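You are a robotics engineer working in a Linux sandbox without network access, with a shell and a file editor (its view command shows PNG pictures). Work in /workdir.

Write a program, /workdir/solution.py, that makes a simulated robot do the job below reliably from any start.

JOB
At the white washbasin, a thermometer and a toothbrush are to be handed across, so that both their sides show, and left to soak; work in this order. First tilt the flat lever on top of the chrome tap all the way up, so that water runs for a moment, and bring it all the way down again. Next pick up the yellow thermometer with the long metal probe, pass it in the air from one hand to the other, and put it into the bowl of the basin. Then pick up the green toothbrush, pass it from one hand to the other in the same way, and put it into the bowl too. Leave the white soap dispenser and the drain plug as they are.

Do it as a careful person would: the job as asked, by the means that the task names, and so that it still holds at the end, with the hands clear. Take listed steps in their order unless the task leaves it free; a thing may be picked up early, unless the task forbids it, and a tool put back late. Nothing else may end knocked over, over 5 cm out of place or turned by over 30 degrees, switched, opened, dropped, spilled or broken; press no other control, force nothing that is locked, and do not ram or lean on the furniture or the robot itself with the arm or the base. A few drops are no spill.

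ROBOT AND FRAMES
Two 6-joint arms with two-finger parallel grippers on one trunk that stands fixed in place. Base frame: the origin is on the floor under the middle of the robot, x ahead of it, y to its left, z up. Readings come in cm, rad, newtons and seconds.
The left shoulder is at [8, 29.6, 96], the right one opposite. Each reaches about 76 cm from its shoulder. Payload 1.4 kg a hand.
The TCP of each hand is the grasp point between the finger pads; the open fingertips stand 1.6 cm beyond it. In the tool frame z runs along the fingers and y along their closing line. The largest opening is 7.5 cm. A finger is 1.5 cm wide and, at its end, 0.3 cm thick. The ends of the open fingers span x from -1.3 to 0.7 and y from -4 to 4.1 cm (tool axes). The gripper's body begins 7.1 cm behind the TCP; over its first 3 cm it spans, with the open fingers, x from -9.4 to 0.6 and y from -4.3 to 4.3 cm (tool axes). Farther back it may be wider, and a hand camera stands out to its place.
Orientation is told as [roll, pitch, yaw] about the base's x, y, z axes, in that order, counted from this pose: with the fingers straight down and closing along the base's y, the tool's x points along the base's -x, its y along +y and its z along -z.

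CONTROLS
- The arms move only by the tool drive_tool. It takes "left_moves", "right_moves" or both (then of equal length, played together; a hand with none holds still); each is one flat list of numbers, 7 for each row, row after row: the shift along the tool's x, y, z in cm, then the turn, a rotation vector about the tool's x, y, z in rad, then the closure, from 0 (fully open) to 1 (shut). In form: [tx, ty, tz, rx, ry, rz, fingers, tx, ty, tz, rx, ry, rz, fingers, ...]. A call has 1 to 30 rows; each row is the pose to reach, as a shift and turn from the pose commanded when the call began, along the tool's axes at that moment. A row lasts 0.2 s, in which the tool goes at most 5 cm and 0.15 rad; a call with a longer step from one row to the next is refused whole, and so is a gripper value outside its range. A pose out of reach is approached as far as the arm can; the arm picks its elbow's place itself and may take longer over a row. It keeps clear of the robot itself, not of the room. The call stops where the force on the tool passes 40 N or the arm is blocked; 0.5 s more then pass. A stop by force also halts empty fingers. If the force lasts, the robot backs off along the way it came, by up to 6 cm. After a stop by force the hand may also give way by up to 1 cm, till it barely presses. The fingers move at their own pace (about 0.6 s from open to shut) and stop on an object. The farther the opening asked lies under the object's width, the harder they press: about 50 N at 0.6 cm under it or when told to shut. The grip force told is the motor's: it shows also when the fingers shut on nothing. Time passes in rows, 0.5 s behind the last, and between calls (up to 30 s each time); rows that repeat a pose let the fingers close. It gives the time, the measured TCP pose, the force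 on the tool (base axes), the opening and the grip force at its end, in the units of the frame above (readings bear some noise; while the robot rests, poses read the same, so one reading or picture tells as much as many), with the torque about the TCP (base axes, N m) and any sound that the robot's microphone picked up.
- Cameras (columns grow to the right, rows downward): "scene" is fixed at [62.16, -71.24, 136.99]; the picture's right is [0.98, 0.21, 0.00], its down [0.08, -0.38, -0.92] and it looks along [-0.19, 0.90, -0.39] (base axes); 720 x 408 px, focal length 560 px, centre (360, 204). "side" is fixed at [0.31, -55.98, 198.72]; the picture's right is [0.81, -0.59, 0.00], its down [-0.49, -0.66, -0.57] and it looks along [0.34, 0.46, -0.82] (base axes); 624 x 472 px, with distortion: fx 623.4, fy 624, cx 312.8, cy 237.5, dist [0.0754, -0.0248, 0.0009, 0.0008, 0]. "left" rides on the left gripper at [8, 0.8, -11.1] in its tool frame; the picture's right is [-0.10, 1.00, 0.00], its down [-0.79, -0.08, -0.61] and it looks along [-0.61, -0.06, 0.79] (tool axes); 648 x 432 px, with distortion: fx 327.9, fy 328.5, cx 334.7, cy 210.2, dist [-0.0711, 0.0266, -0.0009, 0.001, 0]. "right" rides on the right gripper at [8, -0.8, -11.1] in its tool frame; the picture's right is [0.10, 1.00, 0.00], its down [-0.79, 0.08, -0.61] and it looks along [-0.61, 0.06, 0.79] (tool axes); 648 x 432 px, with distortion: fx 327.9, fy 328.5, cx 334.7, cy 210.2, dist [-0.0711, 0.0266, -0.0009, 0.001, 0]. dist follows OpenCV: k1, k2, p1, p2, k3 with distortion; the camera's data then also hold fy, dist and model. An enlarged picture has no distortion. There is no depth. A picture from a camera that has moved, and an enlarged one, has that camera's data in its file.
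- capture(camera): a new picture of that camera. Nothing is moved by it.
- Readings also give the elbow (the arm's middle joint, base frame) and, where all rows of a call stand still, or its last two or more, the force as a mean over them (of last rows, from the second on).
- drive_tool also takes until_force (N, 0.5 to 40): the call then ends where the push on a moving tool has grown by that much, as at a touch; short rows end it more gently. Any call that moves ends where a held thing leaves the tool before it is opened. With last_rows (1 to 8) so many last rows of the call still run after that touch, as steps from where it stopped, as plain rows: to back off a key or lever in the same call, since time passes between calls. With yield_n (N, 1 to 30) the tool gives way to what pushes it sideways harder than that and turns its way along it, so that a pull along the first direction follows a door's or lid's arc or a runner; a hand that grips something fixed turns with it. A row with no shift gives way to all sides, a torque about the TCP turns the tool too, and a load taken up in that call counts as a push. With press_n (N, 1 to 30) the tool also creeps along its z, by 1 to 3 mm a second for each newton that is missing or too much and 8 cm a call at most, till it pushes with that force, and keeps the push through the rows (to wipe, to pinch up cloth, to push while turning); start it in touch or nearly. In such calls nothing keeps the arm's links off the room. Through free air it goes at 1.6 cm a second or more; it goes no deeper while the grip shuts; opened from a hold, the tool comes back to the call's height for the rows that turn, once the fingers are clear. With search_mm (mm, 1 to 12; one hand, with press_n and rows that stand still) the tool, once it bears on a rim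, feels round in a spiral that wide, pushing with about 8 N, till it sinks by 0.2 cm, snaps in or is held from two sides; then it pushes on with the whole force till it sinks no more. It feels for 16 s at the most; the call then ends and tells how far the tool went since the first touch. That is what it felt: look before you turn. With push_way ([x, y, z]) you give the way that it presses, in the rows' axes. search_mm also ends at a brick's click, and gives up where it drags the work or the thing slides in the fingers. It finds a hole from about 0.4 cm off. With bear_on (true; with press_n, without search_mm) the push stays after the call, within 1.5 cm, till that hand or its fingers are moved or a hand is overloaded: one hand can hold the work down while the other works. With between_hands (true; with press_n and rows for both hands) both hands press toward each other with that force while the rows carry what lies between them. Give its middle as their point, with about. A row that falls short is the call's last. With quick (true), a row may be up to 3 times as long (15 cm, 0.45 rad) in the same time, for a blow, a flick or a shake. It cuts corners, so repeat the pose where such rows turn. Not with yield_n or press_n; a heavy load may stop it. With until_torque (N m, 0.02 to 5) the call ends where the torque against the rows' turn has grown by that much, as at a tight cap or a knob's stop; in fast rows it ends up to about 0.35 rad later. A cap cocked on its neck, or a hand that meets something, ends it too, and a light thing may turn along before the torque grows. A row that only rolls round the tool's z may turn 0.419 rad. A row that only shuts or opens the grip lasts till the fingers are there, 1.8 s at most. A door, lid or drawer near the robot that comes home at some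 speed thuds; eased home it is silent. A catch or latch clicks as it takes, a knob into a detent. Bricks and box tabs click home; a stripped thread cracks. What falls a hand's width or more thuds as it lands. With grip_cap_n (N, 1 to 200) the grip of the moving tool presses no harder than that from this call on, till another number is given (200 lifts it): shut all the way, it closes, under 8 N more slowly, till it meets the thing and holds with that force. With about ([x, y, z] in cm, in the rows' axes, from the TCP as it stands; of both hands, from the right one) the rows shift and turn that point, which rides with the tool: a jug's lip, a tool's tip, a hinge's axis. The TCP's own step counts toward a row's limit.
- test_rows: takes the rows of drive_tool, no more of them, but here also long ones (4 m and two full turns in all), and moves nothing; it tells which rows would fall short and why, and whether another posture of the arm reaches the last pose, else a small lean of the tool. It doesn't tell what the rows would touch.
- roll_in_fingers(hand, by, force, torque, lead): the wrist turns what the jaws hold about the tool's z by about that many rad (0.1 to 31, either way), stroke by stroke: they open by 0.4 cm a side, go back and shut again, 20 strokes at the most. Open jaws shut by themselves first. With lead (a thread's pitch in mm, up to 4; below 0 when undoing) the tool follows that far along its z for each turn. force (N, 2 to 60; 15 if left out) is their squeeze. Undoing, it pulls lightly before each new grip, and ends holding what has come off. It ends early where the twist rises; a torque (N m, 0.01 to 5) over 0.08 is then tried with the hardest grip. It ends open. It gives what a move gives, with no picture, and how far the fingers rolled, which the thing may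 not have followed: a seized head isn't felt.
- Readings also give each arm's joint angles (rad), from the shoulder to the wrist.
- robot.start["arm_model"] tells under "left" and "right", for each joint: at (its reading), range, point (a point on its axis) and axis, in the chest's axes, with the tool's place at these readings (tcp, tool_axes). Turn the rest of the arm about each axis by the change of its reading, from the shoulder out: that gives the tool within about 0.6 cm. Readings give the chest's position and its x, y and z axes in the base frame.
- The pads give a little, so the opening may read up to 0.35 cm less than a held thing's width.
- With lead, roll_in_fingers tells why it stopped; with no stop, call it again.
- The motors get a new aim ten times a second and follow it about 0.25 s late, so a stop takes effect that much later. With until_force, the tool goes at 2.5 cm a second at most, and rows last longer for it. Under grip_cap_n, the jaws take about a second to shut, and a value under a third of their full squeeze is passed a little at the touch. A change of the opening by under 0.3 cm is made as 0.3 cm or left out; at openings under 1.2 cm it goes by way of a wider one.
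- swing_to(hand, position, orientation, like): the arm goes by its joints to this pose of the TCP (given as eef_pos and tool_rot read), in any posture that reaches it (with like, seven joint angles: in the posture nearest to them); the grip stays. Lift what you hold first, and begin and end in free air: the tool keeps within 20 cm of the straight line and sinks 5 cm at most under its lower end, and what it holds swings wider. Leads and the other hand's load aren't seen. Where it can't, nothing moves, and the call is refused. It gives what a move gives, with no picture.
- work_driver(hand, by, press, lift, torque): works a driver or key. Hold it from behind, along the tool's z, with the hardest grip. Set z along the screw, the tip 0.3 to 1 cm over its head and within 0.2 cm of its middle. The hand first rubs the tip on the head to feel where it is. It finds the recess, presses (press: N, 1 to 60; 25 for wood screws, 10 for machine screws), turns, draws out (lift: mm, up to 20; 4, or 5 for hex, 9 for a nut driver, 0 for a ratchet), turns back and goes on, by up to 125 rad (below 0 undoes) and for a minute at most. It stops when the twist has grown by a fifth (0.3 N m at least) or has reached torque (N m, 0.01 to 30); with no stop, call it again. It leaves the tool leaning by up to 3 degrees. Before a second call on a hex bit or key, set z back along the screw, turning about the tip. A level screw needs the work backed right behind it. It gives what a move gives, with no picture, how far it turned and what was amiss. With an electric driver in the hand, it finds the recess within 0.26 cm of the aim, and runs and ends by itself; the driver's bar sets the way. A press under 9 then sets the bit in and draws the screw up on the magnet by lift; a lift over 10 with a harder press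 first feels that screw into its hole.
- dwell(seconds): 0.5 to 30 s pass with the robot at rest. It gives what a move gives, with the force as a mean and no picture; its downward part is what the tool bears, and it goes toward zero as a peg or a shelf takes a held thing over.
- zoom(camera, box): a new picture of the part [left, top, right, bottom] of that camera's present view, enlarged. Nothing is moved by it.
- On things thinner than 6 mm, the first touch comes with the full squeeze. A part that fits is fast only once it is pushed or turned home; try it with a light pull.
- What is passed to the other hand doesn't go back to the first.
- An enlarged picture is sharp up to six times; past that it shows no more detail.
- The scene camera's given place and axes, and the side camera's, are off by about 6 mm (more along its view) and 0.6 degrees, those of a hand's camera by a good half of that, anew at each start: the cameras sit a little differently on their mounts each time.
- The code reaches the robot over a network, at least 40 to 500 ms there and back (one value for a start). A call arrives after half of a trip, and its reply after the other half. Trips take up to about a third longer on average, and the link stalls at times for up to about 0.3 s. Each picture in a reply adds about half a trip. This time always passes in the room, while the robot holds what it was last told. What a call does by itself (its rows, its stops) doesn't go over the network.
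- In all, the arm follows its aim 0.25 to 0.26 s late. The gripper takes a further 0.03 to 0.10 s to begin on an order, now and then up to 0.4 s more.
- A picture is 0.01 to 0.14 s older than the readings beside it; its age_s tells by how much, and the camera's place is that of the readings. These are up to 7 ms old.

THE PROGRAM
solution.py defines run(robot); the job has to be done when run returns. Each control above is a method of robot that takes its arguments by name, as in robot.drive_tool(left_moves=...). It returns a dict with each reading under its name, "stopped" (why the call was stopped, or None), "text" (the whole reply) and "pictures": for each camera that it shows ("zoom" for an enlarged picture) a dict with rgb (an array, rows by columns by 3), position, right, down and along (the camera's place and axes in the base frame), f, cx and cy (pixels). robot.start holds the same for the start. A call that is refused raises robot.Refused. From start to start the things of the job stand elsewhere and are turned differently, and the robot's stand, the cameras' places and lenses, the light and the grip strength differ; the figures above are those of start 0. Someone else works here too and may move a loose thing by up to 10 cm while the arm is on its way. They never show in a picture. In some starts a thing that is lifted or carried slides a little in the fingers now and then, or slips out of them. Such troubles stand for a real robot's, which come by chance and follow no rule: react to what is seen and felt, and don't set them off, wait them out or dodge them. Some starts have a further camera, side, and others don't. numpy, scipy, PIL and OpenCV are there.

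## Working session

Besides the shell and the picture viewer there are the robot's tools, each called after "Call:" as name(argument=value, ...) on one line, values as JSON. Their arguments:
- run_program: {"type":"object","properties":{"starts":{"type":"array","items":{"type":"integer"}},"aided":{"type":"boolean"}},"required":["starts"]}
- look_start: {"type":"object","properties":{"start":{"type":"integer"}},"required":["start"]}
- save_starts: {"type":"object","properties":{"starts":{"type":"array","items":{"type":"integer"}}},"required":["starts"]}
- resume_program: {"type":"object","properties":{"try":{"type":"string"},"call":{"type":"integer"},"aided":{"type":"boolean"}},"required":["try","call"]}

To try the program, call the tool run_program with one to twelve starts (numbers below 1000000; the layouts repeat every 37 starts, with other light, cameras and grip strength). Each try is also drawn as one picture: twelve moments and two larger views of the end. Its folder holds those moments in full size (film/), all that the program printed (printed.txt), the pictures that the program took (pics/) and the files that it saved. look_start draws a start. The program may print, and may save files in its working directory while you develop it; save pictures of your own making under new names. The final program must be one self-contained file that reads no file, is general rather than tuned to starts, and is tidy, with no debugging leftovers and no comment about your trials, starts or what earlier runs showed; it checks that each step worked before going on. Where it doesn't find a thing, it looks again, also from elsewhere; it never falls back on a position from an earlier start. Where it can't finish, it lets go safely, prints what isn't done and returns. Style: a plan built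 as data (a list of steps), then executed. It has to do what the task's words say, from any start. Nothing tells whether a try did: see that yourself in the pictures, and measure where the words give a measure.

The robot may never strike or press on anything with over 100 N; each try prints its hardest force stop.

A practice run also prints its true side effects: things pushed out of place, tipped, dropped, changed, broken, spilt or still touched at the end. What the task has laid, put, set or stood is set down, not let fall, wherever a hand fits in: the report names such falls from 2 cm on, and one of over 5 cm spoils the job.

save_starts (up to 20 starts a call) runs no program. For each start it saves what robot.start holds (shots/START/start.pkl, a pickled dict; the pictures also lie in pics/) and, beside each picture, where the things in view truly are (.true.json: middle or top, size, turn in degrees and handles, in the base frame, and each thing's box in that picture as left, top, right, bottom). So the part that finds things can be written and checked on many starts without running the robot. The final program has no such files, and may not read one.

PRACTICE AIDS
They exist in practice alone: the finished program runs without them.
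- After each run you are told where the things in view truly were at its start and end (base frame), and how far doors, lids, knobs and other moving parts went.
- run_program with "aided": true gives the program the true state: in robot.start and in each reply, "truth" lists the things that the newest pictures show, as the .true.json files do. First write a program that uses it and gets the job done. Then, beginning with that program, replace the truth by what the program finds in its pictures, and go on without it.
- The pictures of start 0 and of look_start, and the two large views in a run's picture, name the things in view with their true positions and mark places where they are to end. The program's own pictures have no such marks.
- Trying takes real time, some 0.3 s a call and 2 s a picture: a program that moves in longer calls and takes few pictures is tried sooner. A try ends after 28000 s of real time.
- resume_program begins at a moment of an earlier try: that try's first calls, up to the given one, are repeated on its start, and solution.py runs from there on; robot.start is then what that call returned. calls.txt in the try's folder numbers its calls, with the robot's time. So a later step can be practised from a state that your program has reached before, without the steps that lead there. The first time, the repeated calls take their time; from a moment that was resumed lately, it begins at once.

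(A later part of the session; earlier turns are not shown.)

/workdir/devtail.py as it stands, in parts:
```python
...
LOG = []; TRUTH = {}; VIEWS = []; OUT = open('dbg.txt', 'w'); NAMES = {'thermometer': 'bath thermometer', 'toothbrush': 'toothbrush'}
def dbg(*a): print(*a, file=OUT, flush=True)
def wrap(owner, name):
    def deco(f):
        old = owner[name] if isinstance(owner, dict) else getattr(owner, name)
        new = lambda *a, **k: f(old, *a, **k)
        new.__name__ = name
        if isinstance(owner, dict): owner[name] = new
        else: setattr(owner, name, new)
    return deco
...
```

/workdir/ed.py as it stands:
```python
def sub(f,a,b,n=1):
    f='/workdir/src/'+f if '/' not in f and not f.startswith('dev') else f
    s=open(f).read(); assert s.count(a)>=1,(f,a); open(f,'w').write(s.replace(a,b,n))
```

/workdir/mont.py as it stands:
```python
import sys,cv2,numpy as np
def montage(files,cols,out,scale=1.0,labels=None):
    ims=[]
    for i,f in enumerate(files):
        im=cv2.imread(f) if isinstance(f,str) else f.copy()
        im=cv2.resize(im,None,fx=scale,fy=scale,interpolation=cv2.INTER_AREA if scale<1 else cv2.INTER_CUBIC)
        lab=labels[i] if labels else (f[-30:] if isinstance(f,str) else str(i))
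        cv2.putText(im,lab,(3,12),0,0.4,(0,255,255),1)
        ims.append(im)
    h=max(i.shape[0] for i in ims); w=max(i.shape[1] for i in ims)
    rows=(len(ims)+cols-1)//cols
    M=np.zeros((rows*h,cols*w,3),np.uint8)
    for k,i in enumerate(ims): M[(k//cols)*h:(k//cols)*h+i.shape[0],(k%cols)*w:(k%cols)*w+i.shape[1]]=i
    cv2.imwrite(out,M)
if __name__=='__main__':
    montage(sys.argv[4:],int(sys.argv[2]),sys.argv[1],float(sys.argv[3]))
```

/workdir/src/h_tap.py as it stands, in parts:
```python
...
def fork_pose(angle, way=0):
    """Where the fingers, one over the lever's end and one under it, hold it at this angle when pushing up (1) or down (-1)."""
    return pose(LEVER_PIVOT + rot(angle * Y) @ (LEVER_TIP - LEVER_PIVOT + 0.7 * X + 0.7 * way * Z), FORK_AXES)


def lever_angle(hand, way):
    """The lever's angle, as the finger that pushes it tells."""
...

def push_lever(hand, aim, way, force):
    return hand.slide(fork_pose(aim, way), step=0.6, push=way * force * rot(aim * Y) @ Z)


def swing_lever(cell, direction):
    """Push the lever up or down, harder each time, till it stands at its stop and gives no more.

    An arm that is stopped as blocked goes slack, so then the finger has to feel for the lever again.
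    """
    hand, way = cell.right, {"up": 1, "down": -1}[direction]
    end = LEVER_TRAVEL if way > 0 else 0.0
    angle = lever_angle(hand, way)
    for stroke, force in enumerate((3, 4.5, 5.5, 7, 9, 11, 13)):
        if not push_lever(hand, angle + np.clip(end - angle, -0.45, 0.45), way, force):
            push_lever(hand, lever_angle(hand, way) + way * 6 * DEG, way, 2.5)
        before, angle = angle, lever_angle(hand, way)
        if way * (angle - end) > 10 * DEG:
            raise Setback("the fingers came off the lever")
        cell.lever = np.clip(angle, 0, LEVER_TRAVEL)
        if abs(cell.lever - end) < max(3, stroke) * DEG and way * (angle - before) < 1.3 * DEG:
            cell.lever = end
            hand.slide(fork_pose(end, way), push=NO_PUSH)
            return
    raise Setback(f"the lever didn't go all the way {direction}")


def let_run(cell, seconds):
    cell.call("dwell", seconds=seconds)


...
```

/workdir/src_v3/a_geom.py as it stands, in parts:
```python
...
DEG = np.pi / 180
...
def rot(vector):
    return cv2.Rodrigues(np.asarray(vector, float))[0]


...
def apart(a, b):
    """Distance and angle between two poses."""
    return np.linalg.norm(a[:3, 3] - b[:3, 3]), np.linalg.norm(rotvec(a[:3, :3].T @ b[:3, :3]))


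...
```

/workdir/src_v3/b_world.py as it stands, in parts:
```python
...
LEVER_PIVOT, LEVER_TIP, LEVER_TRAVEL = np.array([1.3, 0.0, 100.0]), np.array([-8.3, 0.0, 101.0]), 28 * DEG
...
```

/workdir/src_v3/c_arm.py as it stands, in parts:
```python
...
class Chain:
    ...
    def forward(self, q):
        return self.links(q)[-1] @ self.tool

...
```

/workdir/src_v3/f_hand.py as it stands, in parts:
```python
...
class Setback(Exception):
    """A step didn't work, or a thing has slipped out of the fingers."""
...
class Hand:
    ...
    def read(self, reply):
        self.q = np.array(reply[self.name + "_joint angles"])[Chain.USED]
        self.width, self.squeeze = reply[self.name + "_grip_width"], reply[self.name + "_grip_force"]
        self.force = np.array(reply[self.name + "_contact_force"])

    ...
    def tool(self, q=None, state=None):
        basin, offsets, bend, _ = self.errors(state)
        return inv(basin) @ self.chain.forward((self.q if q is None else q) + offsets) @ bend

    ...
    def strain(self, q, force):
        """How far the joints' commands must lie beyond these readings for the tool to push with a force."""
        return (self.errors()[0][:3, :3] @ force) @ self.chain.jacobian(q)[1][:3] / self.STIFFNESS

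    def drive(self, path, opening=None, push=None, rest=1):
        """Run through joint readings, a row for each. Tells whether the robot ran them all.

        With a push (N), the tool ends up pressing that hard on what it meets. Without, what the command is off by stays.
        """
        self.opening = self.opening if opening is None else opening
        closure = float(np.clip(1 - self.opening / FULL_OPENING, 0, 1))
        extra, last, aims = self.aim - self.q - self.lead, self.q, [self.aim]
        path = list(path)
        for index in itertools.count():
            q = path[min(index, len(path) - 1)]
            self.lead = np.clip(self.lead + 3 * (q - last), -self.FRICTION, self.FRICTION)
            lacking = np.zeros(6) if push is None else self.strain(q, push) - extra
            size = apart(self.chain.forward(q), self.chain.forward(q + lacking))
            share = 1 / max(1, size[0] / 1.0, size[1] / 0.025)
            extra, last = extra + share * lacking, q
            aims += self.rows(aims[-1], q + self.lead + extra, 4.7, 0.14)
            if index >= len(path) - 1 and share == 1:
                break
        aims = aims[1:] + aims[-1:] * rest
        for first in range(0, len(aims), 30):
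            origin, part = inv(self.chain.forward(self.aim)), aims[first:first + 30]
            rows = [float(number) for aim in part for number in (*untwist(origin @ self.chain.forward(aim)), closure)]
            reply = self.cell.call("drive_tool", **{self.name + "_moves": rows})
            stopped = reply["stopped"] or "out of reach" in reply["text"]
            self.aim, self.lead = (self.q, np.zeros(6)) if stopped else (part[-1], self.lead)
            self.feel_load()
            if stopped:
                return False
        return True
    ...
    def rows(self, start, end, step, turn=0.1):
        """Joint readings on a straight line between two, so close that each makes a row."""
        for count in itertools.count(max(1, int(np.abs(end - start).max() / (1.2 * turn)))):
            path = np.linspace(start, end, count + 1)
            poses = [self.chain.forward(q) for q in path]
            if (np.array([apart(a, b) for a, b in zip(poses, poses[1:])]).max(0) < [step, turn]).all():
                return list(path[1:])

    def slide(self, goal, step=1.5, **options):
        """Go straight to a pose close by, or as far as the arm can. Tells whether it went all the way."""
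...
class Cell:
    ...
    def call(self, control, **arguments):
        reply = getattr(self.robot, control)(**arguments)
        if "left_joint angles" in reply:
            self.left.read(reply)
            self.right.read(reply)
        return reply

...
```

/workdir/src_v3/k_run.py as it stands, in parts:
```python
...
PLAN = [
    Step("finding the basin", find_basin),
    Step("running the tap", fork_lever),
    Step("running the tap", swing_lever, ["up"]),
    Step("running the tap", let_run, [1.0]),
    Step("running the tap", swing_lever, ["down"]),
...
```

```bash
cd /workdir && for s in 139 132 142; do cat runs/015_start$s/dbg.txt | cut -c1-150 | sed 's/the arm was blocked.*/BLOCKED/' | grep -v -E "spot|look"; done
```

```text
STEP find_basin call 0 t 0
STEP fork_lever call 3 t 4.9
STEP swing_lever up call 9 t 19.2
  lever -5.1 [-4.5  1.1  0.1]
   ! 10 stopped in row 8 (right hand): BLOCKED
  push 21 3 False true 12.7 [ -6.68  -0.15 103.37]
  lever 10.9 [-0.8  0.1  0.1]
   ! 12 stopped in row 5 (right hand): BLOCKED
  push 17 2.5 False true 12.9 [ -6.77  -0.12 103.22]
  lever 9.7 [-0.6 -0.4  0.2]
   ! 14 stopped in row 8 (right hand): BLOCKED
  push 28 4.5 False true 28.0 [ -6.04  -0.08 104.93]
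  lever 22.7 [-0.1 -1.2 -1.1]
  push 29 2.5 True true 28.0 [ -5.8   -0.02 105.72]
  lever 29.5 [-8.7  1.3 -4. ]
   ! 18 stopped in row 6 (right hand): BLOCKED
  push 28 5.5 False true 28.0 [ -6.05  -0.12 104.9 ]
  lever 22.2 [-0.9  0.1 -0.3]
  push 28 2.5 True true 28.0 [ -5.78   0.03 105.71]
  lever 29.5 [-6.2  0.5 -3.7]
STEP hard call 22 t 34.2
   ! 23 stopped in row 12 (right hand): BLOCKED
  push 28 7 False true 27.6 [ -6.01  -0.03 104.83]
  lever 21.8 [-0.5 -0.1 -0.2]
   ! 25 stopped in row 5 (right hand): BLOCKED
  push 28 2.5 False true 27.7 [ -5.99  -0.1  105.  ]
  lever 23.3 [-0.5 -0.1  0.1]
   ! 27 stopped in row 15 (right hand): BLOCKED
  push 28 9 False true 26.9 [ -6.14  -0.19 104.57]
  lever 19.3 [-2.   0.4 -1. ]
   ! 29 stopped in row 5 (right hand): BLOCKED
  push 25 2.5 False true 27.1 [ -6.06  -0.2  104.79]
  lever 21.6 [-1.4 -0.6 -0.2]
   ! 31 stopped in row 18 (right hand): BLOCKED
  push 28 11 False true 28.0 [ -5.9   -0.03 105.22]
  lever 25.3 [-1.1  0.3 -1.2]
  push 31 2.5 True true 28.0 [ -5.69   0.09 105.61]
  lever 28.9 [-9.2  1.8 -3.8]
   ! 35 stopped in row 17 (right hand): BLOCKED
  push 28 13 False true 27.5 [ -5.97   0.02 104.96]
  lever 23.1 [-5.2  0.9 -3.1]
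   ! 37 stopped in row 5 (right hand): BLOCKED
  push 29 2.5 False true 27.9 [ -5.94  -0.07 104.96]
  lever 23.1 [-0.6 -0.8 -0.1]
STEP swing_lever down call 39 t 60.5
  lever 37.4 [-1.4  0.1 -1.2]
  push 12 3 True true 14.7 [ -7.12  -0.11 102.31]
  lever 14.8 [ 4.5 -1.   2.5]
  push 0 4.5 True true -0.0 [ -7.33  -0.11 100.34]
  lever -1.5 [-0.6  0.3  6.8]
  push 0 5.5 True true -0.0 [ -7.34   0.16 100.39]
  lever -1.0 [ 2.9 -1.7  3.1]
STEP hard_down call 46 t 68.2
  push 0 7 True true -0.0 [ -7.42  -0.02 100.3 ]
  lever -1.7 [1.  0.6 5.7]
  push 0 9 True true -0.0 [-7.47 -0.02 99.99]
  lever -4.3 [ 2.3 -0.6  7.3]
   ! 51 stopped in row 5 (right hand): BLOCKED
  push 0 11 False true 0.7 [ -7.24  -0.08 101.36]
  lever 7.4 [-0.3 -1.1  1.1]
  push 1 2.5 True true -0.0 [ -7.49  -0.13 100.59]
  lever 0.6 [ 5.2 -1.5  2.2]
   ! 55 stopped in row 18 (right hand): BLOCKED
  push 0 13 False true -0.0 [ -7.86   0.2  100.6 ]
  lever 0.9 [-6.9  2.8  2. ]
  push -5 2.5 True true -0.0 [ -7.5   -0.05 100.33]
  lever -1.6 [-3.1  1.1  5. ]
STEP leave_lever call 59 t 84.9
END 60 86.8
STEP find_basin call 0 t 0
STEP fork_lever call 3 t 4.9
STEP swing_lever up call 8 t 17.0
  lever -2.4 [-4.6  2.1  0.5]
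  push 23 3 True true 17.1 [ -6.41   0.04 104.17]
  lever 15.8 [-6.1  1.8 -4.8]
  push 28 4.5 True true 28.0 [ -5.83   0.06 105.45]
  lever 27.3 [-6.4  1.6 -5.2]
  push 28 5.5 True true 28.0 [ -5.81   0.07 105.5 ]
  lever 27.7 [-7.7  3.5 -5.7]
STEP hard call 15 t 24.6
   ! 16 stopped in row 11 (right hand): BLOCKED
  push 28 7 False true 28.0 [ -6.08  -0.01 104.59]
  lever 19.7 [-0.8  0.4  0. ]
  push 26 2.5 True true 28.0 [ -5.91  -0.11 105.44]
  lever 27.2 [ 2.5 -2.3 -4.6]
   ! 20 stopped in row 12 (right hand): BLOCKED
  push 28 9 False true 28.0 [ -6.01  -0.08 104.8 ]
  lever 21.8 [-1.   0.2 -0.8]
  push 28 2.5 True true 28.0 [ -5.89  -0.11 105.49]
  lever 27.5 [-0.2 -2.2 -2.2]
   ! 24 stopped in row 15 (right hand): BLOCKED
  push 28 11 False true 28.0 [ -6.06  -0.05 104.65]
  lever 20.3 [-3.8  1.9 -0.5]
  push 26 2.5 True true 28.0 [ -5.93  -0.14 105.38]
  lever 26.7 [ 3.9 -2.  -2. ]
   ! 28 stopped in row 18 (right hand): BLOCKED
  push 28 13 False true 28.0 [ -6.1   -0.09 105.42]
  lever 26.1 [-5.1  1.3 -0.5]
  push 32 2.5 True true 28.0 [ -5.58  -0.15 105.14]
  lever 25.9 [-9.1  2.9 -3.2]
STEP swing_lever down call 32 t 48.9
  lever 34.7 [ 3.1 -1.4 -1.3]
  push 9 3 True true 14.2 [ -6.97  -0.04 101.76]
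  lever 10.9 [ 6.1 -1.1  2.9]
  push 0 4.5 True true 8.3 [ -7.3   -0.1  100.99]
  lever 4.2 [0.2 0.1 3.9]
  push 0 5.5 True true -0.0 [-7.49 -0.05 99.99]
  lever -4.5 [0.1 0.3 6.2]
  push 0 7 True true -0.0 [-7.39  0.18 99.9 ]
  lever -5.3 [-0.2 -0.1  6.5]
STEP hard_down call 41 t 58.4
  push 0 7 True true -0.0 [-7.48 -0.02 99.84]
  lever -5.7 [-0.9 -0.9  7.7]
   ! 44 stopped in row 5 (right hand): BLOCKED
  push 0 9 False true 0.3 [ -7.25  -0.08 100.81]
  lever 2.5 [ 0.1 -0.1 -0.2]
  push -3 2.5 True true -0.0 [-7.56 -0.12 99.96]
  lever -4.6 [ 4.8 -1.8  3.4]
   ! 48 stopped in row 15 (right hand): BLOCKED
  push 0 11 False true 0.0 [ -7.43   0.05 100.77]
  lever 2.1 [-0.9  0.8  0.3]
  push -4 2.5 True true -0.0 [-7.72 -0.03 99.96]
  lever -4.6 [-0.5 -0.1  4.1]
   ! 52 stopped in row 18 (right hand): BLOCKED
  push 0 13 False true -0.0 [ -7.69   0.17 100.16]
  lever -2.9 [-4.7  1.5  1.3]
  push -9 2.5 True true -0.0 [-7.4  -0.02 99.93]
  lever -4.9 [-4.4  1.9  4.6]
STEP leave_lever call 56 t 79.5
END 57 81.5
STEP find_basin call 0 t 0
STEP fork_lever call 3 t 5.2
STEP swing_lever up call 8 t 19.5
  lever -5.2 [-4.3  0.8  0. ]
   ! 9 stopped in row 8 (right hand): BLOCKED
  push 21 3 False true 14.0 [ -6.72  -0.13 103.37]
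  lever 10.8 [-1.2  0.5 -1.1]
  push 17 2.5 True true 14.3 [ -6.62  -0.   104.21]
  lever 15.9 [ 3.6 -3.5 -5.8]
  push 28 4.5 True true 28.0 [ -5.94   0.03 105.8 ]
  lever 29.6 [-9.4  1.5 -4.7]
  push 28 5.5 True true 28.0 [ -5.92   0.02 105.82]
  lever 29.6 [-8.3  2.  -5.4]
STEP hard call 17 t 31.4
   ! 18 stopped in row 11 (right hand): BLOCKED
  push 28 7 False true 27.9 [ -6.02  -0.13 104.87]
  lever 22.2 [-0.4 -0.4 -0.5]
   ! 20 stopped in row 5 (right hand): BLOCKED
  push 28 2.5 False true 28.0 [ -6.    -0.14 104.95]
  lever 22.9 [ 0.   0.  -0.5]
   ! 22 stopped in row 15 (right hand): BLOCKED
  push 28 9 False true 27.1 [ -6.16  -0.21 104.59]
  lever 19.4 [-1.3  0.1 -1.4]
   ! 24 stopped in row 5 (right hand): BLOCKED
  push 25 2.5 False true 27.2 [ -6.06  -0.13 104.86]
  lever 22.3 [-1.   0.  -0.4]
   ! 26 stopped in row 18 (right hand): BLOCKED
  push 28 11 False true 28.0 [ -6.01  -0.17 105.06]
  lever 23.8 [-1.1 -0.1 -1.7]
  push 30 2.5 True true 28.0 [ -5.81  -0.17 105.65]
  lever 29.0 [-7.8  1.  -2.7]
   ! 30 stopped in row 17 (right hand): BLOCKED
  push 28 13 False true 27.7 [ -6.07  -0.15 104.73]
  lever 20.9 [-4.   1.2 -2.3]
  push 27 2.5 True true 27.8 [ -5.89  -0.18 105.81]
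  lever 30.1 [ 2.5 -0.7 -3.8]
STEP swing_lever down call 34 t 61.1
  lever 36.2 [-4.5  0.7 -1.8]
  push 10 3 True true 21.4 [ -6.94  -0.05 103.14]
  lever 19.9 [ 2.3 -0.2  2.7]
  push 0 4.5 True true 3.1 [ -7.03  -0.02 100.52]
  lever 0.2 [1.4 0.1 4.3]
  push 0 5.5 True true -0.0 [ -7.15  -0.09 100.22]
  lever -2.6 [ 3.7 -1.7  2.8]
  push 0 7 True true -0.0 [ -7.16   0.02 100.04]
  lever -4.1 [ 2.  -0.5  4.8]
  push 0 9 True true -0.0 [-7.3  -0.04 99.88]
  lever -5.6 [2.8 0.2 7.3]
   ! 45 stopped in row 5 (right hand): BLOCKED
  push 0 11 False true 0.6 [ -7.06  -0.   100.96]
  lever 4.0 [-0.6  0.4  0.5]
  push -2 2.5 True true -0.0 [ -7.53  -0.05 100.23]
  lever -2.4 [ 7.4 -1.8  1.5]
STEP hard_down call 49 t 78.4
  push 0 7 True true -0.0 [ -7.61   0.1  100.01]
  lever -4.3 [ 4.9 -1.4  6.1]
   ! 52 stopped in row 5 (right hand): BLOCKED
  push 0 9 False true 1.0 [ -7.41   0.13 100.96]
  lever 3.7 [ 0.1 -0.1  1.7]
  push -2 2.5 True true -0.0 [ -7.64  -0.02 100.18]
  lever -2.8 [1.2 0.1 4.9]
   ! 56 stopped in row 15 (right hand): BLOCKED
  push 0 11 False true -0.0 [ -7.43   0.18 100.95]
  lever 3.7 [-1.4 -0.6  1.3]
  push -2 2.5 True true -0.0 [ -7.67  -0.   100.18]
  lever -2.9 [-3.   0.9  4.5]
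   ! 60 stopped in row 18 (right hand): BLOCKED
  push 0 13 False true -0.0 [ -7.65   0.29 100.41]
  lever -1.0 [-7.1  2.1  0.2]
  push -7 2.5 True true -0.0 [ -7.49  -0.07 100.11]
  lever -3.4 [-4.2  1.4  5.2]
STEP leave_lever call 64 t 102.7
END 65 104.9
```

```bash
cd /workdir && cat > t50.py <<'E'
exec(open('/workdir/dev.py').read())
R=[];B=[]
for f in sorted(glob.glob('runs/*/dev.pkl')):
    try: LOG,V=pickle.load(open(f,'rb'))
    except Exception as e: continue
    for i,(c,a,r,*_) in enumerate(LOG,1):
        if c!='drive_tool': continue
        for h in('left','right'):
            if h+'_moves' in a:
                if r['stopped']: B.append((f[5:-8],i,h,len(a[h+'_moves'])//7,r['stopped'][:60]))
                else: R.append((round(np.linalg.norm(r[h+'_contact_force']),1),f[5:-8],i,h,r[h+'_contact_force']))
print(len(R)); [print(x) for x in sorted(R)[-14:]]
[print(b) for b in B if not b[0].startswith(('014_start139','015'))]
print([ (b[3],b[4][15:17]) for b in B if b[0].startswith('015')])
E
python3 t50.py
```

```text
4052
(np.float64(13.3), '012_start56', 66, 'left', [-12.2, 4.8, -2.0])
(np.float64(13.4), '011_start47', 10, 'right', [-11.0, -6.1, -4.5])
(np.float64(13.5), '008_start8', 86, 'right', [10.9, 1.5, 7.9])
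(np.float64(13.5), '011_start47', 31, 'left', [-12.4, 5.1, -1.1])
(np.float64(13.6), '014_start140', 9, 'right', [-10.7, -6.2, -5.7])
(np.float64(13.8), '010_start16', 39, 'left', [-12.7, 5.1, -2.1])
(np.float64(14.1), '013_start5', 111, 'right', [-11.7, -7.9, 0.4])
(np.float64(14.2), '008_start8', 11, 'right', [-7.2, -3.4, 11.8])
(np.float64(14.2), '008_start8', 67, 'right', [-4.3, -4.8, 12.7])
(np.float64(14.8), '012_start51', 96, 'right', [-12.5, -7.8, 0.9])
(np.float64(14.9), '008_start8', 44, 'right', [-8.9, -3.7, 11.4])
(np.float64(15.2), '013_start5', 43, 'left', [-11.4, 10.0, -0.2])
(np.float64(15.3), '011_start72', 27, 'left', [-13.8, 6.2, -2.3])
(np.float64(32.1), '007_start12', 38, 'right', [-20.4, -16.4, 18.5])
('006_start12', 33, 'right', 2, 'stopped in row 2 (right hand): the arm was blocked (hand on ')
('007_start12', 15, 'right', 4, 'stopped in row 4 (right hand): the arm was blocked (hand on ')
('007_start12', 17, 'right', 14, 'stopped in row 14 (right hand): the arm was blocked (hand on')
('007_start12', 19, 'right', 14, 'stopped in row 14 (right hand): the arm was blocked (hand on')
('007_start12', 21, 'right', 14, 'stopped in row 14 (right hand): the arm was blocked (hand on')
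('007_start12', 40, 'right', 8, 'stopped in row 5 (right hand): the force on the tool passed ')
('011_start39', 16, 'right', 3, 'stopped in row 3 (right hand): the arm was blocked (hand on ')
('012_start52', 36, 'left', 30, 'stopped in row 10 (left hand): the held thing left the tool;')
('012_start64', 36, 'left', 30, 'stopped in row 6 (left hand): the held thing left the tool; ')
('013_start1', 18, 'right', 3, 'stopped in row 3 (right hand): the arm was blocked (hand on ')
('013_start7', 35, 'left', 7, 'stopped in row 7 (left hand): the held thing left the tool; ')
('013_start7', 70, 'left', 30, 'stopped in row 30 (left hand): the held thing left the tool;')
('014_start136', 10, 'right', 3, 'stopped in row 3 (right hand): the arm was blocked (hand on ')
('014_start142', 8, 'right', 8, 'stopped in row 8 (right hand): the arm was blocked (hand on ')
('014_start142', 10, 'right', 3, 'stopped in row 3 (right hand): the arm was blocked (hand on ')
[(11, '11'), (12, '12'), (15, '15'), (18, '18'), (5, '5 '), (15, '15'), (18, '18'), (8, '8 '), (5, '5 '), (8, '8 '), (6, '6 '), (12, '12'), (5, '5 '), (15, '15'), (5, '5 '), (18, '18'), (17, '17'), (5, '5 '), (5, '5 '), (18, '18'), (8, '8 '), (11, '11'), (5, '5 '), (15, '15'), (5, '5 '), (18, '18'), (17, '17'), (5, '5 '), (5, '5 '), (15, '15'), (18, '18')]
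```

```bash
cd /workdir && python3 - <<'E'
from ed import sub
import re
s=open('src/h_tap.py').read()
a=s.index('def push_lever'); b=s.index('def let_run')
s=s[:a]+'''def swing_lever(cell, direction):
    """Push the lever up or down, harder each time, till it stands at its stop and gives no more.

    Each stroke ends with a light touch, by which the lever's angle is read.
    """
    hand, way = cell.right, {"up": 1, "down": -1}[direction]
    end, angle = LEVER_TRAVEL if way > 0 else 0.0, np.inf
    for stroke, force in enumerate((7, 8.5, 10, 11, 12, 13)):
        ran = hand.slide(fork_pose(end, way), step=0.6, push=np.outer([force, 1.2], way * rot(end * Y) @ Z), rest=2)
        before, angle = angle, lever_angle(hand, way)
        if way * (angle - end) > 10 * DEG:
            raise Setback("the fingers came off the lever")
        cell.lever = np.clip(angle, 0, LEVER_TRAVEL)
        if ran and abs(cell.lever - end) < (3 + stroke) * DEG and abs(angle - before) < 1.5 * DEG:
            cell.lever = end
            return
    raise Setback(f"the lever didn't go all the way {direction}")


'''+s[b:]
open('src/h_tap.py','w').write(s)
sub('f_hand.py','''        With a push (N), the tool ends up pressing that hard on what it meets. Without, what the command is off by stays.
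''','''        With a push (N), or several in turn, the tool presses that hard on what it meets. Without, what the command is off by stays.
''')
sub('f_hand.py','''        path = list(path)
        for index in itertools.count():
            q = path[min(index, len(path) - 1)]
            self.lead = np.clip(self.lead + 3 * (q - last), -self.FRICTION, self.FRICTION)
            lacking = np.zeros(6) if push is None else self.strain(q, push) - extra
            size = apart(self.chain.forward(q), self.chain.forward(q + lacking))
            share = 1 / max(1, size[0] / 1.0, size[1] / 0.025)
            extra, last = extra + share * lacking, q
            aims += self.rows(aims[-1], q + self.lead + extra, 4.7, 0.14)
            if index >= len(path) - 1 and share == 1:
                break
        aims = aims[1:] + aims[-1:] * rest
        for first in range(0, len(aims), 30):
''','''        for force in [None] if push is None else np.atleast_2d(push):
            for index in itertools.count():
                q = path[min(index, len(path) - 1)]
                self.lead = np.clip(self.lead + 3 * (q - last), -self.FRICTION, self.FRICTION)
                lacking = np.zeros(6) if force is None else self.strain(q, force) - extra
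                size = apart(self.chain.forward(q), self.chain.forward(q + lacking))
                share = 1 / max(1, size[0] / 1.0, size[1] / 0.025)
                extra, last = extra + share * lacking, q
                aims += self.rows(aims[-1], q + self.lead + extra, 4.7, 0.14)
                if index >= len(path) - 1 and share == 1:
                    break
            aims, path = aims + aims[-1:] * rest, path[-1:]
        for first in range(1, len(aims), 30):
''')
E
cat > x5.py <<'E'


# ======== development only: the tap alone
@wrap(G, 'lever_angle')
def _(old, hand, way):
    r = old(hand, way); hand.cell.call('capture', camera='scene'); dbg('    true', TRUTH.get('basin tap lever', {}).get('now'), hand.tool()[:3, 3], hand.cell.now); return r
PLAN[:] = PLAN[:6]
E
./build.sh devtail.py x5.py
```

```text
(no output)
```

Call:
run_program(starts=[139,132,142,136,101], aided=true)

```text
start 139: the program ran to its end; ended at 47 s after 19 calls; force stops 0; side effects: none; picture: runs/016_start139/film.png
truly, at the start (base frame, cm): basin tap lever middle [65.4, 1.8, 100.6], turned to -0.0 degrees (shut 0.0, open 28.0); bath thermometer middle [52.3, 16.9, 86.4], turned 138.0 degrees; washbasin middle [55.2, -8.9, 79.8], turned 45.0 degrees; toothbrush middle [47.9, 15.0, 86.6], turned 135.0 degrees; toilet roll middle [38.9, 28.3, 67.7], turned 45.0 degrees; washstand upper drawer middle [46.8, -17.2, 67.9], slid to 0.0 (shut 0.0, open 26.0); pop-up plug middle [55.5, -11.0, 77.7], slid to 0.0 (shut 0.0, open 1.4); flush plate small button middle [31.8, 43.7, 103.8], slid to -0.0 (shut 0.0, open 0.3); flush plate large button middle [24.9, 50.5, 103.8], slid to -0.0 (shut 0.0, open 0.3); basin tap collar middle [66.6, 3.0, 98.9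], turned to -0.0 degrees (shut -45.0, open 45.0)
truly, at the end (base frame, cm): basin tap lever middle [65.4, 1.8, 100.6], turned to 0.0 degrees (shut 0.0, open 28.0); bath thermometer middle [52.3, 16.9, 86.4], turned 138.0 degrees; washbasin middle [55.2, -8.9, 79.8], turned 45.0 degrees; toothbrush middle [47.9, 15.0, 86.6], turned 135.0 degrees; basin tap collar middle [66.6, 3.0, 98.9], turned to 0.2 degrees (shut -45.0, open 45.0); toilet roll middle [38.9, 28.3, 67.7], turned 45.0 degrees; bath thermometer button middle [58.2, 11.6, 87.3], slid to -0.0 (shut 0.0, open 0.3); pop-up plug middle [55.5, -11.0, 77.6], slid to 0.0 (shut 0.0, open 1.4); white hand soap dispenser pump middle [81.0, -8.2, 102.7], slid to -0.0 (shut 0.0, open 1.4); hand soap dispenser middle [80.2, -7.8, 92.9], turned 45.0 degrees; flush plate small button middle [31.8, 43.7, 103.8], slid to -0.0 (shut 0.0, open 0.3); flush plate large button middle [24.9, 50.5, 103.8], slid to -0.0 (shut 0.0, open 0.3); washstand upper drawer middle [46.8, -17.2, 67.9], slid to 0.0 (shut 0.0, open 26.0)
truly, parts that move: basin tap lever turns from 0 (shut) to 28 (open) degrees: -0 at the start, -0 to 28 on the way, 0 at the end; washstand upper drawer slides from 0 (shut) to 260 (open) mm: 0 at the start, 0 to 0 on the way, 0 at the end; pop-up plug slides from 0 (shut) to 14 (open) mm: 0 at the start, 0 to 0 on the way, 0 at the end; flush plate small button slides from 0 (shut) to 3 (open) mm: -0 at the start, -0 to -0 on the way, -0 at the end; flush plate large button slides from 0 (shut) to 3 (open) mm: -0 at the start, -0 to -0 on the way, -0 at the end; basin tap collar turns from -45 (shut) to 45 (open) degrees: -0 at the start, -0 to 0.2 on the way, 0.2 at the end; white hand soap dispenser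 pump slides from 0 (shut) to 14 (open) mm: -0 at the start, -0 to -0 on the way, -0 at the end; bath thermometer button slides from 0 (shut) to 3 (open) mm: -0 at the start, -0 to -0 on the way, -0 at the end

start 132: the program ran to its end; ended at 44 s after 17 calls; force stops 0; side effects: none; picture: runs/016_start132/film.png
truly, at the start (base frame, cm): basin tap lever middle [68.9, -1.8, 100.6], turned to -0.0 degrees (shut 0.0, open 28.0); bath thermometer middle [60.9, 9.8, 86.3], turned 135.0 degrees; washbasin middle [58.8, -12.4, 79.8], turned 45.0 degrees; toothbrush middle [57.5, 5.4, 86.6], turned 135.0 degrees; toilet roll middle [42.4, 24.7, 67.7], turned 45.0 degrees; flush plate small button middle [35.3, 40.1, 103.8], slid to -0.0 (shut 0.0, open 0.3); washstand upper drawer middle [50.3, -20.8, 67.9], slid to 0.0 (shut 0.0, open 26.0); pop-up plug middle [59.0, -14.5, 77.7], slid to 0.0 (shut 0.0, open 1.4); flush plate large button middle [28.5, 47.0, 103.8], slid to -0.0 (shut 0.0, open 0.3); bath thermometer button middle [66.6, 4.1, 87.3], slid to -0.0 (shut 0.0, open 0.3); basin tap collar middle [70.1, -0.6, 98.9], turned to -0.0 degrees (shut -45.0, open 45.0)
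truly, at the end (base frame, cm): basin tap lever middle [68.9, -1.8, 100.6], turned to 0.0 degrees (shut 0.0, open 28.0); bath thermometer middle [60.9, 9.8, 86.3], turned 135.0 degrees; washbasin middle [58.8, -12.4, 79.8], turned 45.0 degrees; toothbrush middle [57.5, 5.4, 86.6], turned 135.0 degrees; basin tap collar middle [70.1, -0.6, 98.9], turned to 0.3 degrees (shut -45.0, open 45.0); toilet roll middle [42.4, 24.7, 67.7], turned 45.0 degrees; bath thermometer button middle [66.6, 4.1, 87.3], slid to -0.0 (shut 0.0, open 0.3); flush plate small button middle [35.3, 40.1, 103.8], slid to -0.0 (shut 0.0, open 0.3); pop-up plug middle [59.0, -14.5, 77.6], slid to 0.01 (shut 0.0, open 1.4); flush plate large button middle [28.5, 47.0, 103.8], slid to -0.0 (shut 0.0, open 0.3); hand soap dispenser middle [89.8, -17.6, 92.9], turned 45.0 degrees; washstand upper drawer middle [50.3, -20.8, 67.9], slid to 0.0 (shut 0.0, open 26.0)
truly, parts that move: basin tap lever turns from 0 (shut) to 28 (open) degrees: -0 at the start, -0 to 28 on the way, 0 at the end; flush plate small button slides from 0 (shut) to 3 (open) mm: -0 at the start, -0 to -0 on the way, -0 at the end; washstand upper drawer slides from 0 (shut) to 260 (open) mm: 0 at the start, 0 to 0 on the way, 0 at the end; pop-up plug slides from 0 (shut) to 14 (open) mm: 0 at the start, 0 to 0.1 on the way, 0.1 at the end; flush plate large button slides from 0 (shut) to 3 (open) mm: -0 at the start, -0 to -0 on the way, -0 at the end; bath thermometer button slides from 0 (shut) to 3 (open) mm: -0 at the start, -0 to -0 on the way, -0 at the end; basin tap collar turns from -45 (shut) to 45 (open) degrees: -0 at the start, -0 to 0.4 on the way, 0.3 at the end; white hand soap dispenser pump slides from 0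 (shut) to 14 (open) mm: -0 at the start, -0 to -0 on the way, -0 at the end

start 142: the program ran to its end; ended at 48 s after 17 calls; force stops 0; side effects: none; picture: runs/016_start142/film.png
truly, at the start (base frame, cm): basin tap lever middle [65.4, 1.8, 100.6], turned to -0.0 degrees (shut 0.0, open 28.0); bath thermometer middle [53.2, 16.5, 86.4], turned 141.0 degrees; washbasin middle [55.2, -8.9, 79.8], turned 45.0 degrees; toothbrush middle [52.1, 10.8, 86.6], turned 135.0 degrees; toilet roll middle [38.9, 28.3, 67.7], turned 45.0 degrees; bath thermometer button middle [59.5, 11.5, 87.3], slid to -0.0 (shut 0.0, open 0.3); washstand upper drawer middle [46.8, -17.2, 67.9], slid to 0.0 (shut 0.0, open 26.0); pop-up plug middle [55.5, -11.0, 77.7], slid to 0.0 (shut 0.0, open 1.4); flush plate small button middle [31.8, 43.7, 103.8], slid to -0.0 (shut 0.0, open 0.3); flush plate large button middle [24.9, 50.5, 103.8], slid to -0.0 (shut 0.0, open 0.3); basin tap collar middle [66.6, 3.0, 98.9], turned to -0.0 degrees (shut -45.0, open 45.0)
truly, at the end (base frame, cm): basin tap lever middle [65.4, 1.8, 100.6], turned to -0.0 degrees (shut 0.0, open 28.0); bath thermometer middle [53.2, 16.5, 86.4], turned 141.0 degrees; washbasin middle [55.2, -8.9, 79.8], turned 45.0 degrees; toothbrush middle [52.1, 10.8, 86.6], turned 135.0 degrees; basin tap collar middle [66.6, 3.0, 98.9], turned to 0.2 degrees (shut -45.0, open 45.0); toilet roll middle [38.9, 28.3, 67.7], turned 45.0 degrees; bath thermometer button middle [59.5, 11.5, 87.3], slid to -0.0 (shut 0.0, open 0.3); pop-up plug middle [55.5, -11.0, 77.6], slid to 0.01 (shut 0.0, open 1.4); flush plate small button middle [31.8, 43.7, 103.8], slid to -0.0 (shut 0.0, open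 0.3); white hand soap dispenser pump middle [85.2, -12.5, 102.7], slid to -0.0 (shut 0.0, open 1.4); hand soap dispenser middle [84.4, -12.0, 92.9], turned 45.0 degrees; flush plate large button middle [24.9, 50.5, 103.8], slid to -0.0 (shut 0.0, open 0.3); washstand upper drawer middle [46.8, -17.2, 67.9], slid to 0.0 (shut 0.0, open 26.0)
truly, parts that move: basin tap lever turns from 0 (shut) to 28 (open) degrees: -0 at the start, -0 to 28 on the way, -0 at the end; bath thermometer button slides from 0 (shut) to 3 (open) mm: -0 at the start, -0 to -0 on the way, -0 at the end; washstand upper drawer slides from 0 (shut) to 260 (open) mm: 0 at the start, 0 to 0 on the way, 0 at the end; pop-up plug slides from 0 (shut) to 14 (open) mm: 0 at the start, 0 to 0.1 on the way, 0.1 at the end; flush plate small button slides from 0 (shut) to 3 (open) mm: -0 at the start, -0 to -0 on the way, -0 at the end; flush plate large button slides from 0 (shut) to 3 (open) mm: -0 at the start, -0 to -0 on the way, -0 at the end; basin tap collar turns from -45 (shut) to 45 (open) degrees: -0 at the start, -0 to 0.2 on the way, 0.2 at the end; white hand soap dispenser pump slides from 0 (shut) to 14 (open) mm: -0 at the start, -0 to -0 on the way, -0 at the end

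start 136: the program ran to its end; ended at 45 s after 19 calls; force stops 0; side effects: none; picture: runs/016_start136/film.png
truly, at the start (base frame, cm): basin tap lever middle [68.9, -1.8, 100.6], turned to -0.0 degrees (shut 0.0, open 28.0); bath thermometer middle [60.3, 9.3, 86.4], turned -36.0 degrees; washbasin middle [58.8, -12.4, 79.8], turned 45.0 degrees; toothbrush middle [56.3, 6.7, 86.6], turned 135.0 degrees; bath thermometer button middle [53.8, 14.1, 87.3], slid to -0.0 (shut 0.0, open 0.3); toilet roll middle [42.4, 24.7, 67.7], turned 45.0 degrees; flush plate small button middle [35.3, 40.1, 103.8], slid to -0.0 (shut 0.0, open 0.3); washstand upper drawer middle [50.3, -20.8, 67.9], slid to 0.0 (shut 0.0, open 26.0); pop-up plug middle [59.0, -14.5, 77.7], slid to 0.0 (shut 0.0, open 1.4); flush plate large button middle [28.5, 47.0, 103.8], slid to -0.0 (shut 0.0, open 0.3); basin tap collar middle [70.1, -0.6, 98.9], turned to -0.0 degrees (shut -45.0, open 45.0)
truly, at the end (base frame, cm): basin tap lever middle [68.9, -1.8, 100.6], turned to -0.0 degrees (shut 0.0, open 28.0); bath thermometer middle [60.3, 9.3, 86.4], turned -36.0 degrees; washbasin middle [58.8, -12.4, 79.8], turned 45.0 degrees; toothbrush middle [56.3, 6.7, 86.6], turned 135.0 degrees; basin tap collar middle [70.1, -0.6, 98.9], turned to 0.2 degrees (shut -45.0, open 45.0); bath thermometer button middle [53.8, 14.1, 87.3], slid to -0.0 (shut 0.0, open 0.3); toilet roll middle [42.4, 24.7, 67.7], turned 45.0 degrees; flush plate small button middle [35.3, 40.1, 103.8], slid to -0.0 (shut 0.0, open 0.3); pop-up plug middle [59.0, -14.5, 77.6], slid to 0.0 (shut 0.0, open 1.4); white hand soap dispenser pump middle [89.3, -16.7, 102.7], slid to -0.0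 (shut 0.0, open 1.4); flush plate large button middle [28.5, 47.0, 103.8], slid to -0.0 (shut 0.0, open 0.3); hand soap dispenser middle [88.5, -16.2, 92.9], turned 45.0 degrees; washstand upper drawer middle [50.3, -20.8, 67.9], slid to 0.0 (shut 0.0, open 26.0)
truly, parts that move: basin tap lever turns from 0 (shut) to 28 (open) degrees: -0 at the start, -0 to 28 on the way, -0 at the end; bath thermometer button slides from 0 (shut) to 3 (open) mm: -0 at the start, -0 to -0 on the way, -0 at the end; flush plate small button slides from 0 (shut) to 3 (open) mm: -0 at the start, -0 to -0 on the way, -0 at the end; washstand upper drawer slides from 0 (shut) to 260 (open) mm: 0 at the start, 0 to 0 on the way, 0 at the end; pop-up plug slides from 0 (shut) to 14 (open) mm: 0 at the start, 0 to 0 on the way, 0 at the end; flush plate large button slides from 0 (shut) to 3 (open) mm: -0 at the start, -0 to -0 on the way, -0 at the end; basin tap collar turns from -45 (shut) to 45 (open) degrees: -0 at the start, -0 to 0.2 on the way, 0.2 at the end; white hand soap dispenser pump slides from 0 (shut) to 14 (open) mm: -0 at the start, -0 to -0 on the way, -0 at the end

start 101: the program ran to its end; ended at 47 s after 19 calls; force stops 0; side effects: none; picture: runs/016_start101/film.png
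truly, at the start (base frame, cm): basin tap lever middle [68.9, -1.8, 100.6], turned to -0.0 degrees (shut 0.0, open 28.0); bath thermometer middle [59.6, 13.7, 86.3], turned -49.0 degrees; washbasin middle [58.8, -12.4, 79.8], turned 45.0 degrees; toothbrush middle [58.7, 5.3, 86.6], turned 143.0 degrees; bath thermometer button middle [54.4, 19.8, 87.2], slid to -0.0 (shut 0.0, open 0.3); toilet roll middle [42.4, 24.7, 67.7], turned 45.0 degrees; flush plate small button middle [35.3, 40.1, 103.8], slid to -0.0 (shut 0.0, open 0.3); washstand upper drawer middle [50.3, -20.8, 67.9], slid to 0.0 (shut 0.0, open 26.0); pop-up plug middle [59.0, -14.5, 77.7], slid to 0.0 (shut 0.0, open 1.4); flush plate large button middle [28.5, 47.0, 103.8], slid to -0.0 (shut 0.0, open 0.3); basin tap collar middle [70.1, -0.6, 98.9], turned to -0.0 degrees (shut -45.0, open 45.0)
truly, at the end (base frame, cm): basin tap lever middle [68.9, -1.8, 100.6], turned to 0.0 degrees (shut 0.0, open 28.0); bath thermometer middle [59.6, 13.7, 86.3], turned -49.0 degrees; washbasin middle [58.8, -12.4, 79.8], turned 45.0 degrees; toothbrush middle [58.7, 5.3, 86.6], turned 143.0 degrees; bath thermometer button middle [54.4, 19.8, 87.2], slid to -0.0 (shut 0.0, open 0.3); basin tap collar middle [70.1, -0.6, 98.9], turned to 0.3 degrees (shut -45.0, open 45.0); toilet roll middle [42.4, 24.7, 67.7], turned 45.0 degrees; flush plate small button middle [35.3, 40.1, 103.8], slid to -0.0 (shut 0.0, open 0.3); pop-up plug middle [59.0, -14.5, 77.6], slid to 0.0 (shut 0.0, open 1.4); flush plate large button middle [28.5, 47.0, 103.8], slid to -0.0 (shut 0.0, open 0.3); white hand soap dispenser pump middle [90.7, -18.3, 102.7], slid to -0.0 (shut 0.0, open 1.4); hand soap dispenser middle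 [89.8, -17.6, 92.9], turned 45.0 degrees; washstand upper drawer middle [50.3, -20.8, 67.9], slid to 0.0 (shut 0.0, open 26.0)
truly, parts that move: basin tap lever turns from 0 (shut) to 28 (open) degrees: -0 at the start, -0 to 28 on the way, 0 at the end; bath thermometer button slides from 0 (shut) to 3 (open) mm: -0 at the start, -0 to -0 on the way, -0 at the end; flush plate small button slides from 0 (shut) to 3 (open) mm: -0 at the start, -0 to -0 on the way, -0 at the end; washstand upper drawer slides from 0 (shut) to 260 (open) mm: 0 at the start, 0 to 0 on the way, 0 at the end; pop-up plug slides from 0 (shut) to 14 (open) mm: 0 at the start, 0 to 0 on the way, 0 at the end; flush plate large button slides from 0 (shut) to 3 (open) mm: -0 at the start, -0 to -0 on the way, -0 at the end; basin tap collar turns from -45 (shut) to 45 (open) degrees: -0 at the start, -0 to 0.3 on the way, 0.3 at the end; white hand soap dispenser pump slides from 0 (shut) to 14 (open) mm: -0 at the start, -0 to -0 on the way, -0 at the end
```

```bash
cd /workdir && for s in 139 132 142 136 101; do cat runs/016_start$s/dbg.txt | cut -c1-150 | sed 's/the arm was blocked.*/BLOCKED/' | grep -v -E "spot|look|find_b|fork_l"; done
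```

```text
STEP swing_lever up call 9 t 19.8
  lever 29.7 [-2.   0.3 -1.9]
    true 28.0 [ -5.8    0.03 105.76] 25.0
  lever 29.4 [-4.4  1.7 -1.7]
    true 28.0 [ -5.81  -0.05 105.72] 30.9
STEP let_run 1.0 call 13 t 30.9
STEP swing_lever down call 14 t 32.5
  lever 1.5 [-1.6  0.5  3.8]
    true -0.0 [ -7.59  -0.   100.7 ] 38.5
  lever 1.5 [-0.8  0.1  2.8]
    true -0.0 [ -7.52   0.07 100.71] 44.6
STEP leave_lever call 18 t 44.6
END 19 46.7
STEP swing_lever up call 7 t 16.5
  lever 26.2 [-4.4  2.1 -1.9]
    true 28.0 [ -5.84   0.09 105.3 ] 21.9
  lever 25.4 [-3.6  1.2 -0.2]
    true 28.0 [ -5.9   -0.07 105.22] 28.0
STEP let_run 1.0 call 11 t 28.0
STEP swing_lever down call 12 t 29.6
  lever -4.4 [-1.5  1.5  2. ]
    true -0.0 [ -7.57   0.07 100.  ] 35.9
  lever -3.6 [ 0.9 -0.1  0.2]
    true -0.0 [ -7.6   -0.01 100.12] 42.1
STEP leave_lever call 16 t 42.1
END 17 44.2
STEP swing_lever up call 7 t 18.9
  lever 28.4 [-0.7  0.3 -2.2]
    true 28.0 [ -5.8   -0.03 105.55] 24.5
  lever 27.7 [-0.7  0.  -0.6]
    true 28.0 [ -5.84  -0.09 105.48] 30.8
STEP let_run 1.0 call 11 t 30.8
STEP swing_lever down call 12 t 32.9
  lever -1.2 [-1.   0.7  1.9]
    true -0.0 [ -7.56   0.04 100.4 ] 39.1
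  lever -1.0 [-0.1 -1.1  1.9]
    true -0.0 [ -7.55   0.04 100.44] 45.7
STEP leave_lever call 16 t 45.7
END 17 48.2
STEP swing_lever up call 9 t 17.9
  lever 28.9 [-3.5  1.4 -0.6]
    true 28.0 [ -5.91  -0.09 105.69] 23.3
  lever 28.6 [-12.3   5.4  -2.1]
    true 28.0 [ -5.76  -0.07 105.56] 29.2
STEP let_run 1.0 call 13 t 29.2
STEP swing_lever down call 14 t 30.9
  lever 0.4 [-0.4  1.7  1.7]
    true -0.0 [ -7.5    0.05 100.56] 37.1
  lever 1.2 [0.4 0.3 1.7]
    true -0.0 [ -7.49   0.02 100.67] 43.2
STEP leave_lever call 18 t 43.2
END 19 45.3
STEP swing_lever up call 9 t 19.1
  lever 30.8 [-2.8  0.6  0.4]
    true 28.0 [ -5.72  -0.08 105.87] 24.5
  lever 31.0 [ 0.   0.  -0.6]
    true 28.0 [ -5.76  -0.1  105.91] 31.0
STEP let_run 1.0 call 13 t 31.0
STEP swing_lever down call 14 t 32.8
  lever 0.6 [ 1.2 -0.4  1.5]
    true -0.0 [ -7.5   -0.01 100.57] 38.9
  lever 0.1 [-3.   1.3  0.9]
    true -0.0 [ -7.46  -0.05 100.52] 45.1
STEP leave_lever call 18 t 45.1
END 19 47.3
```

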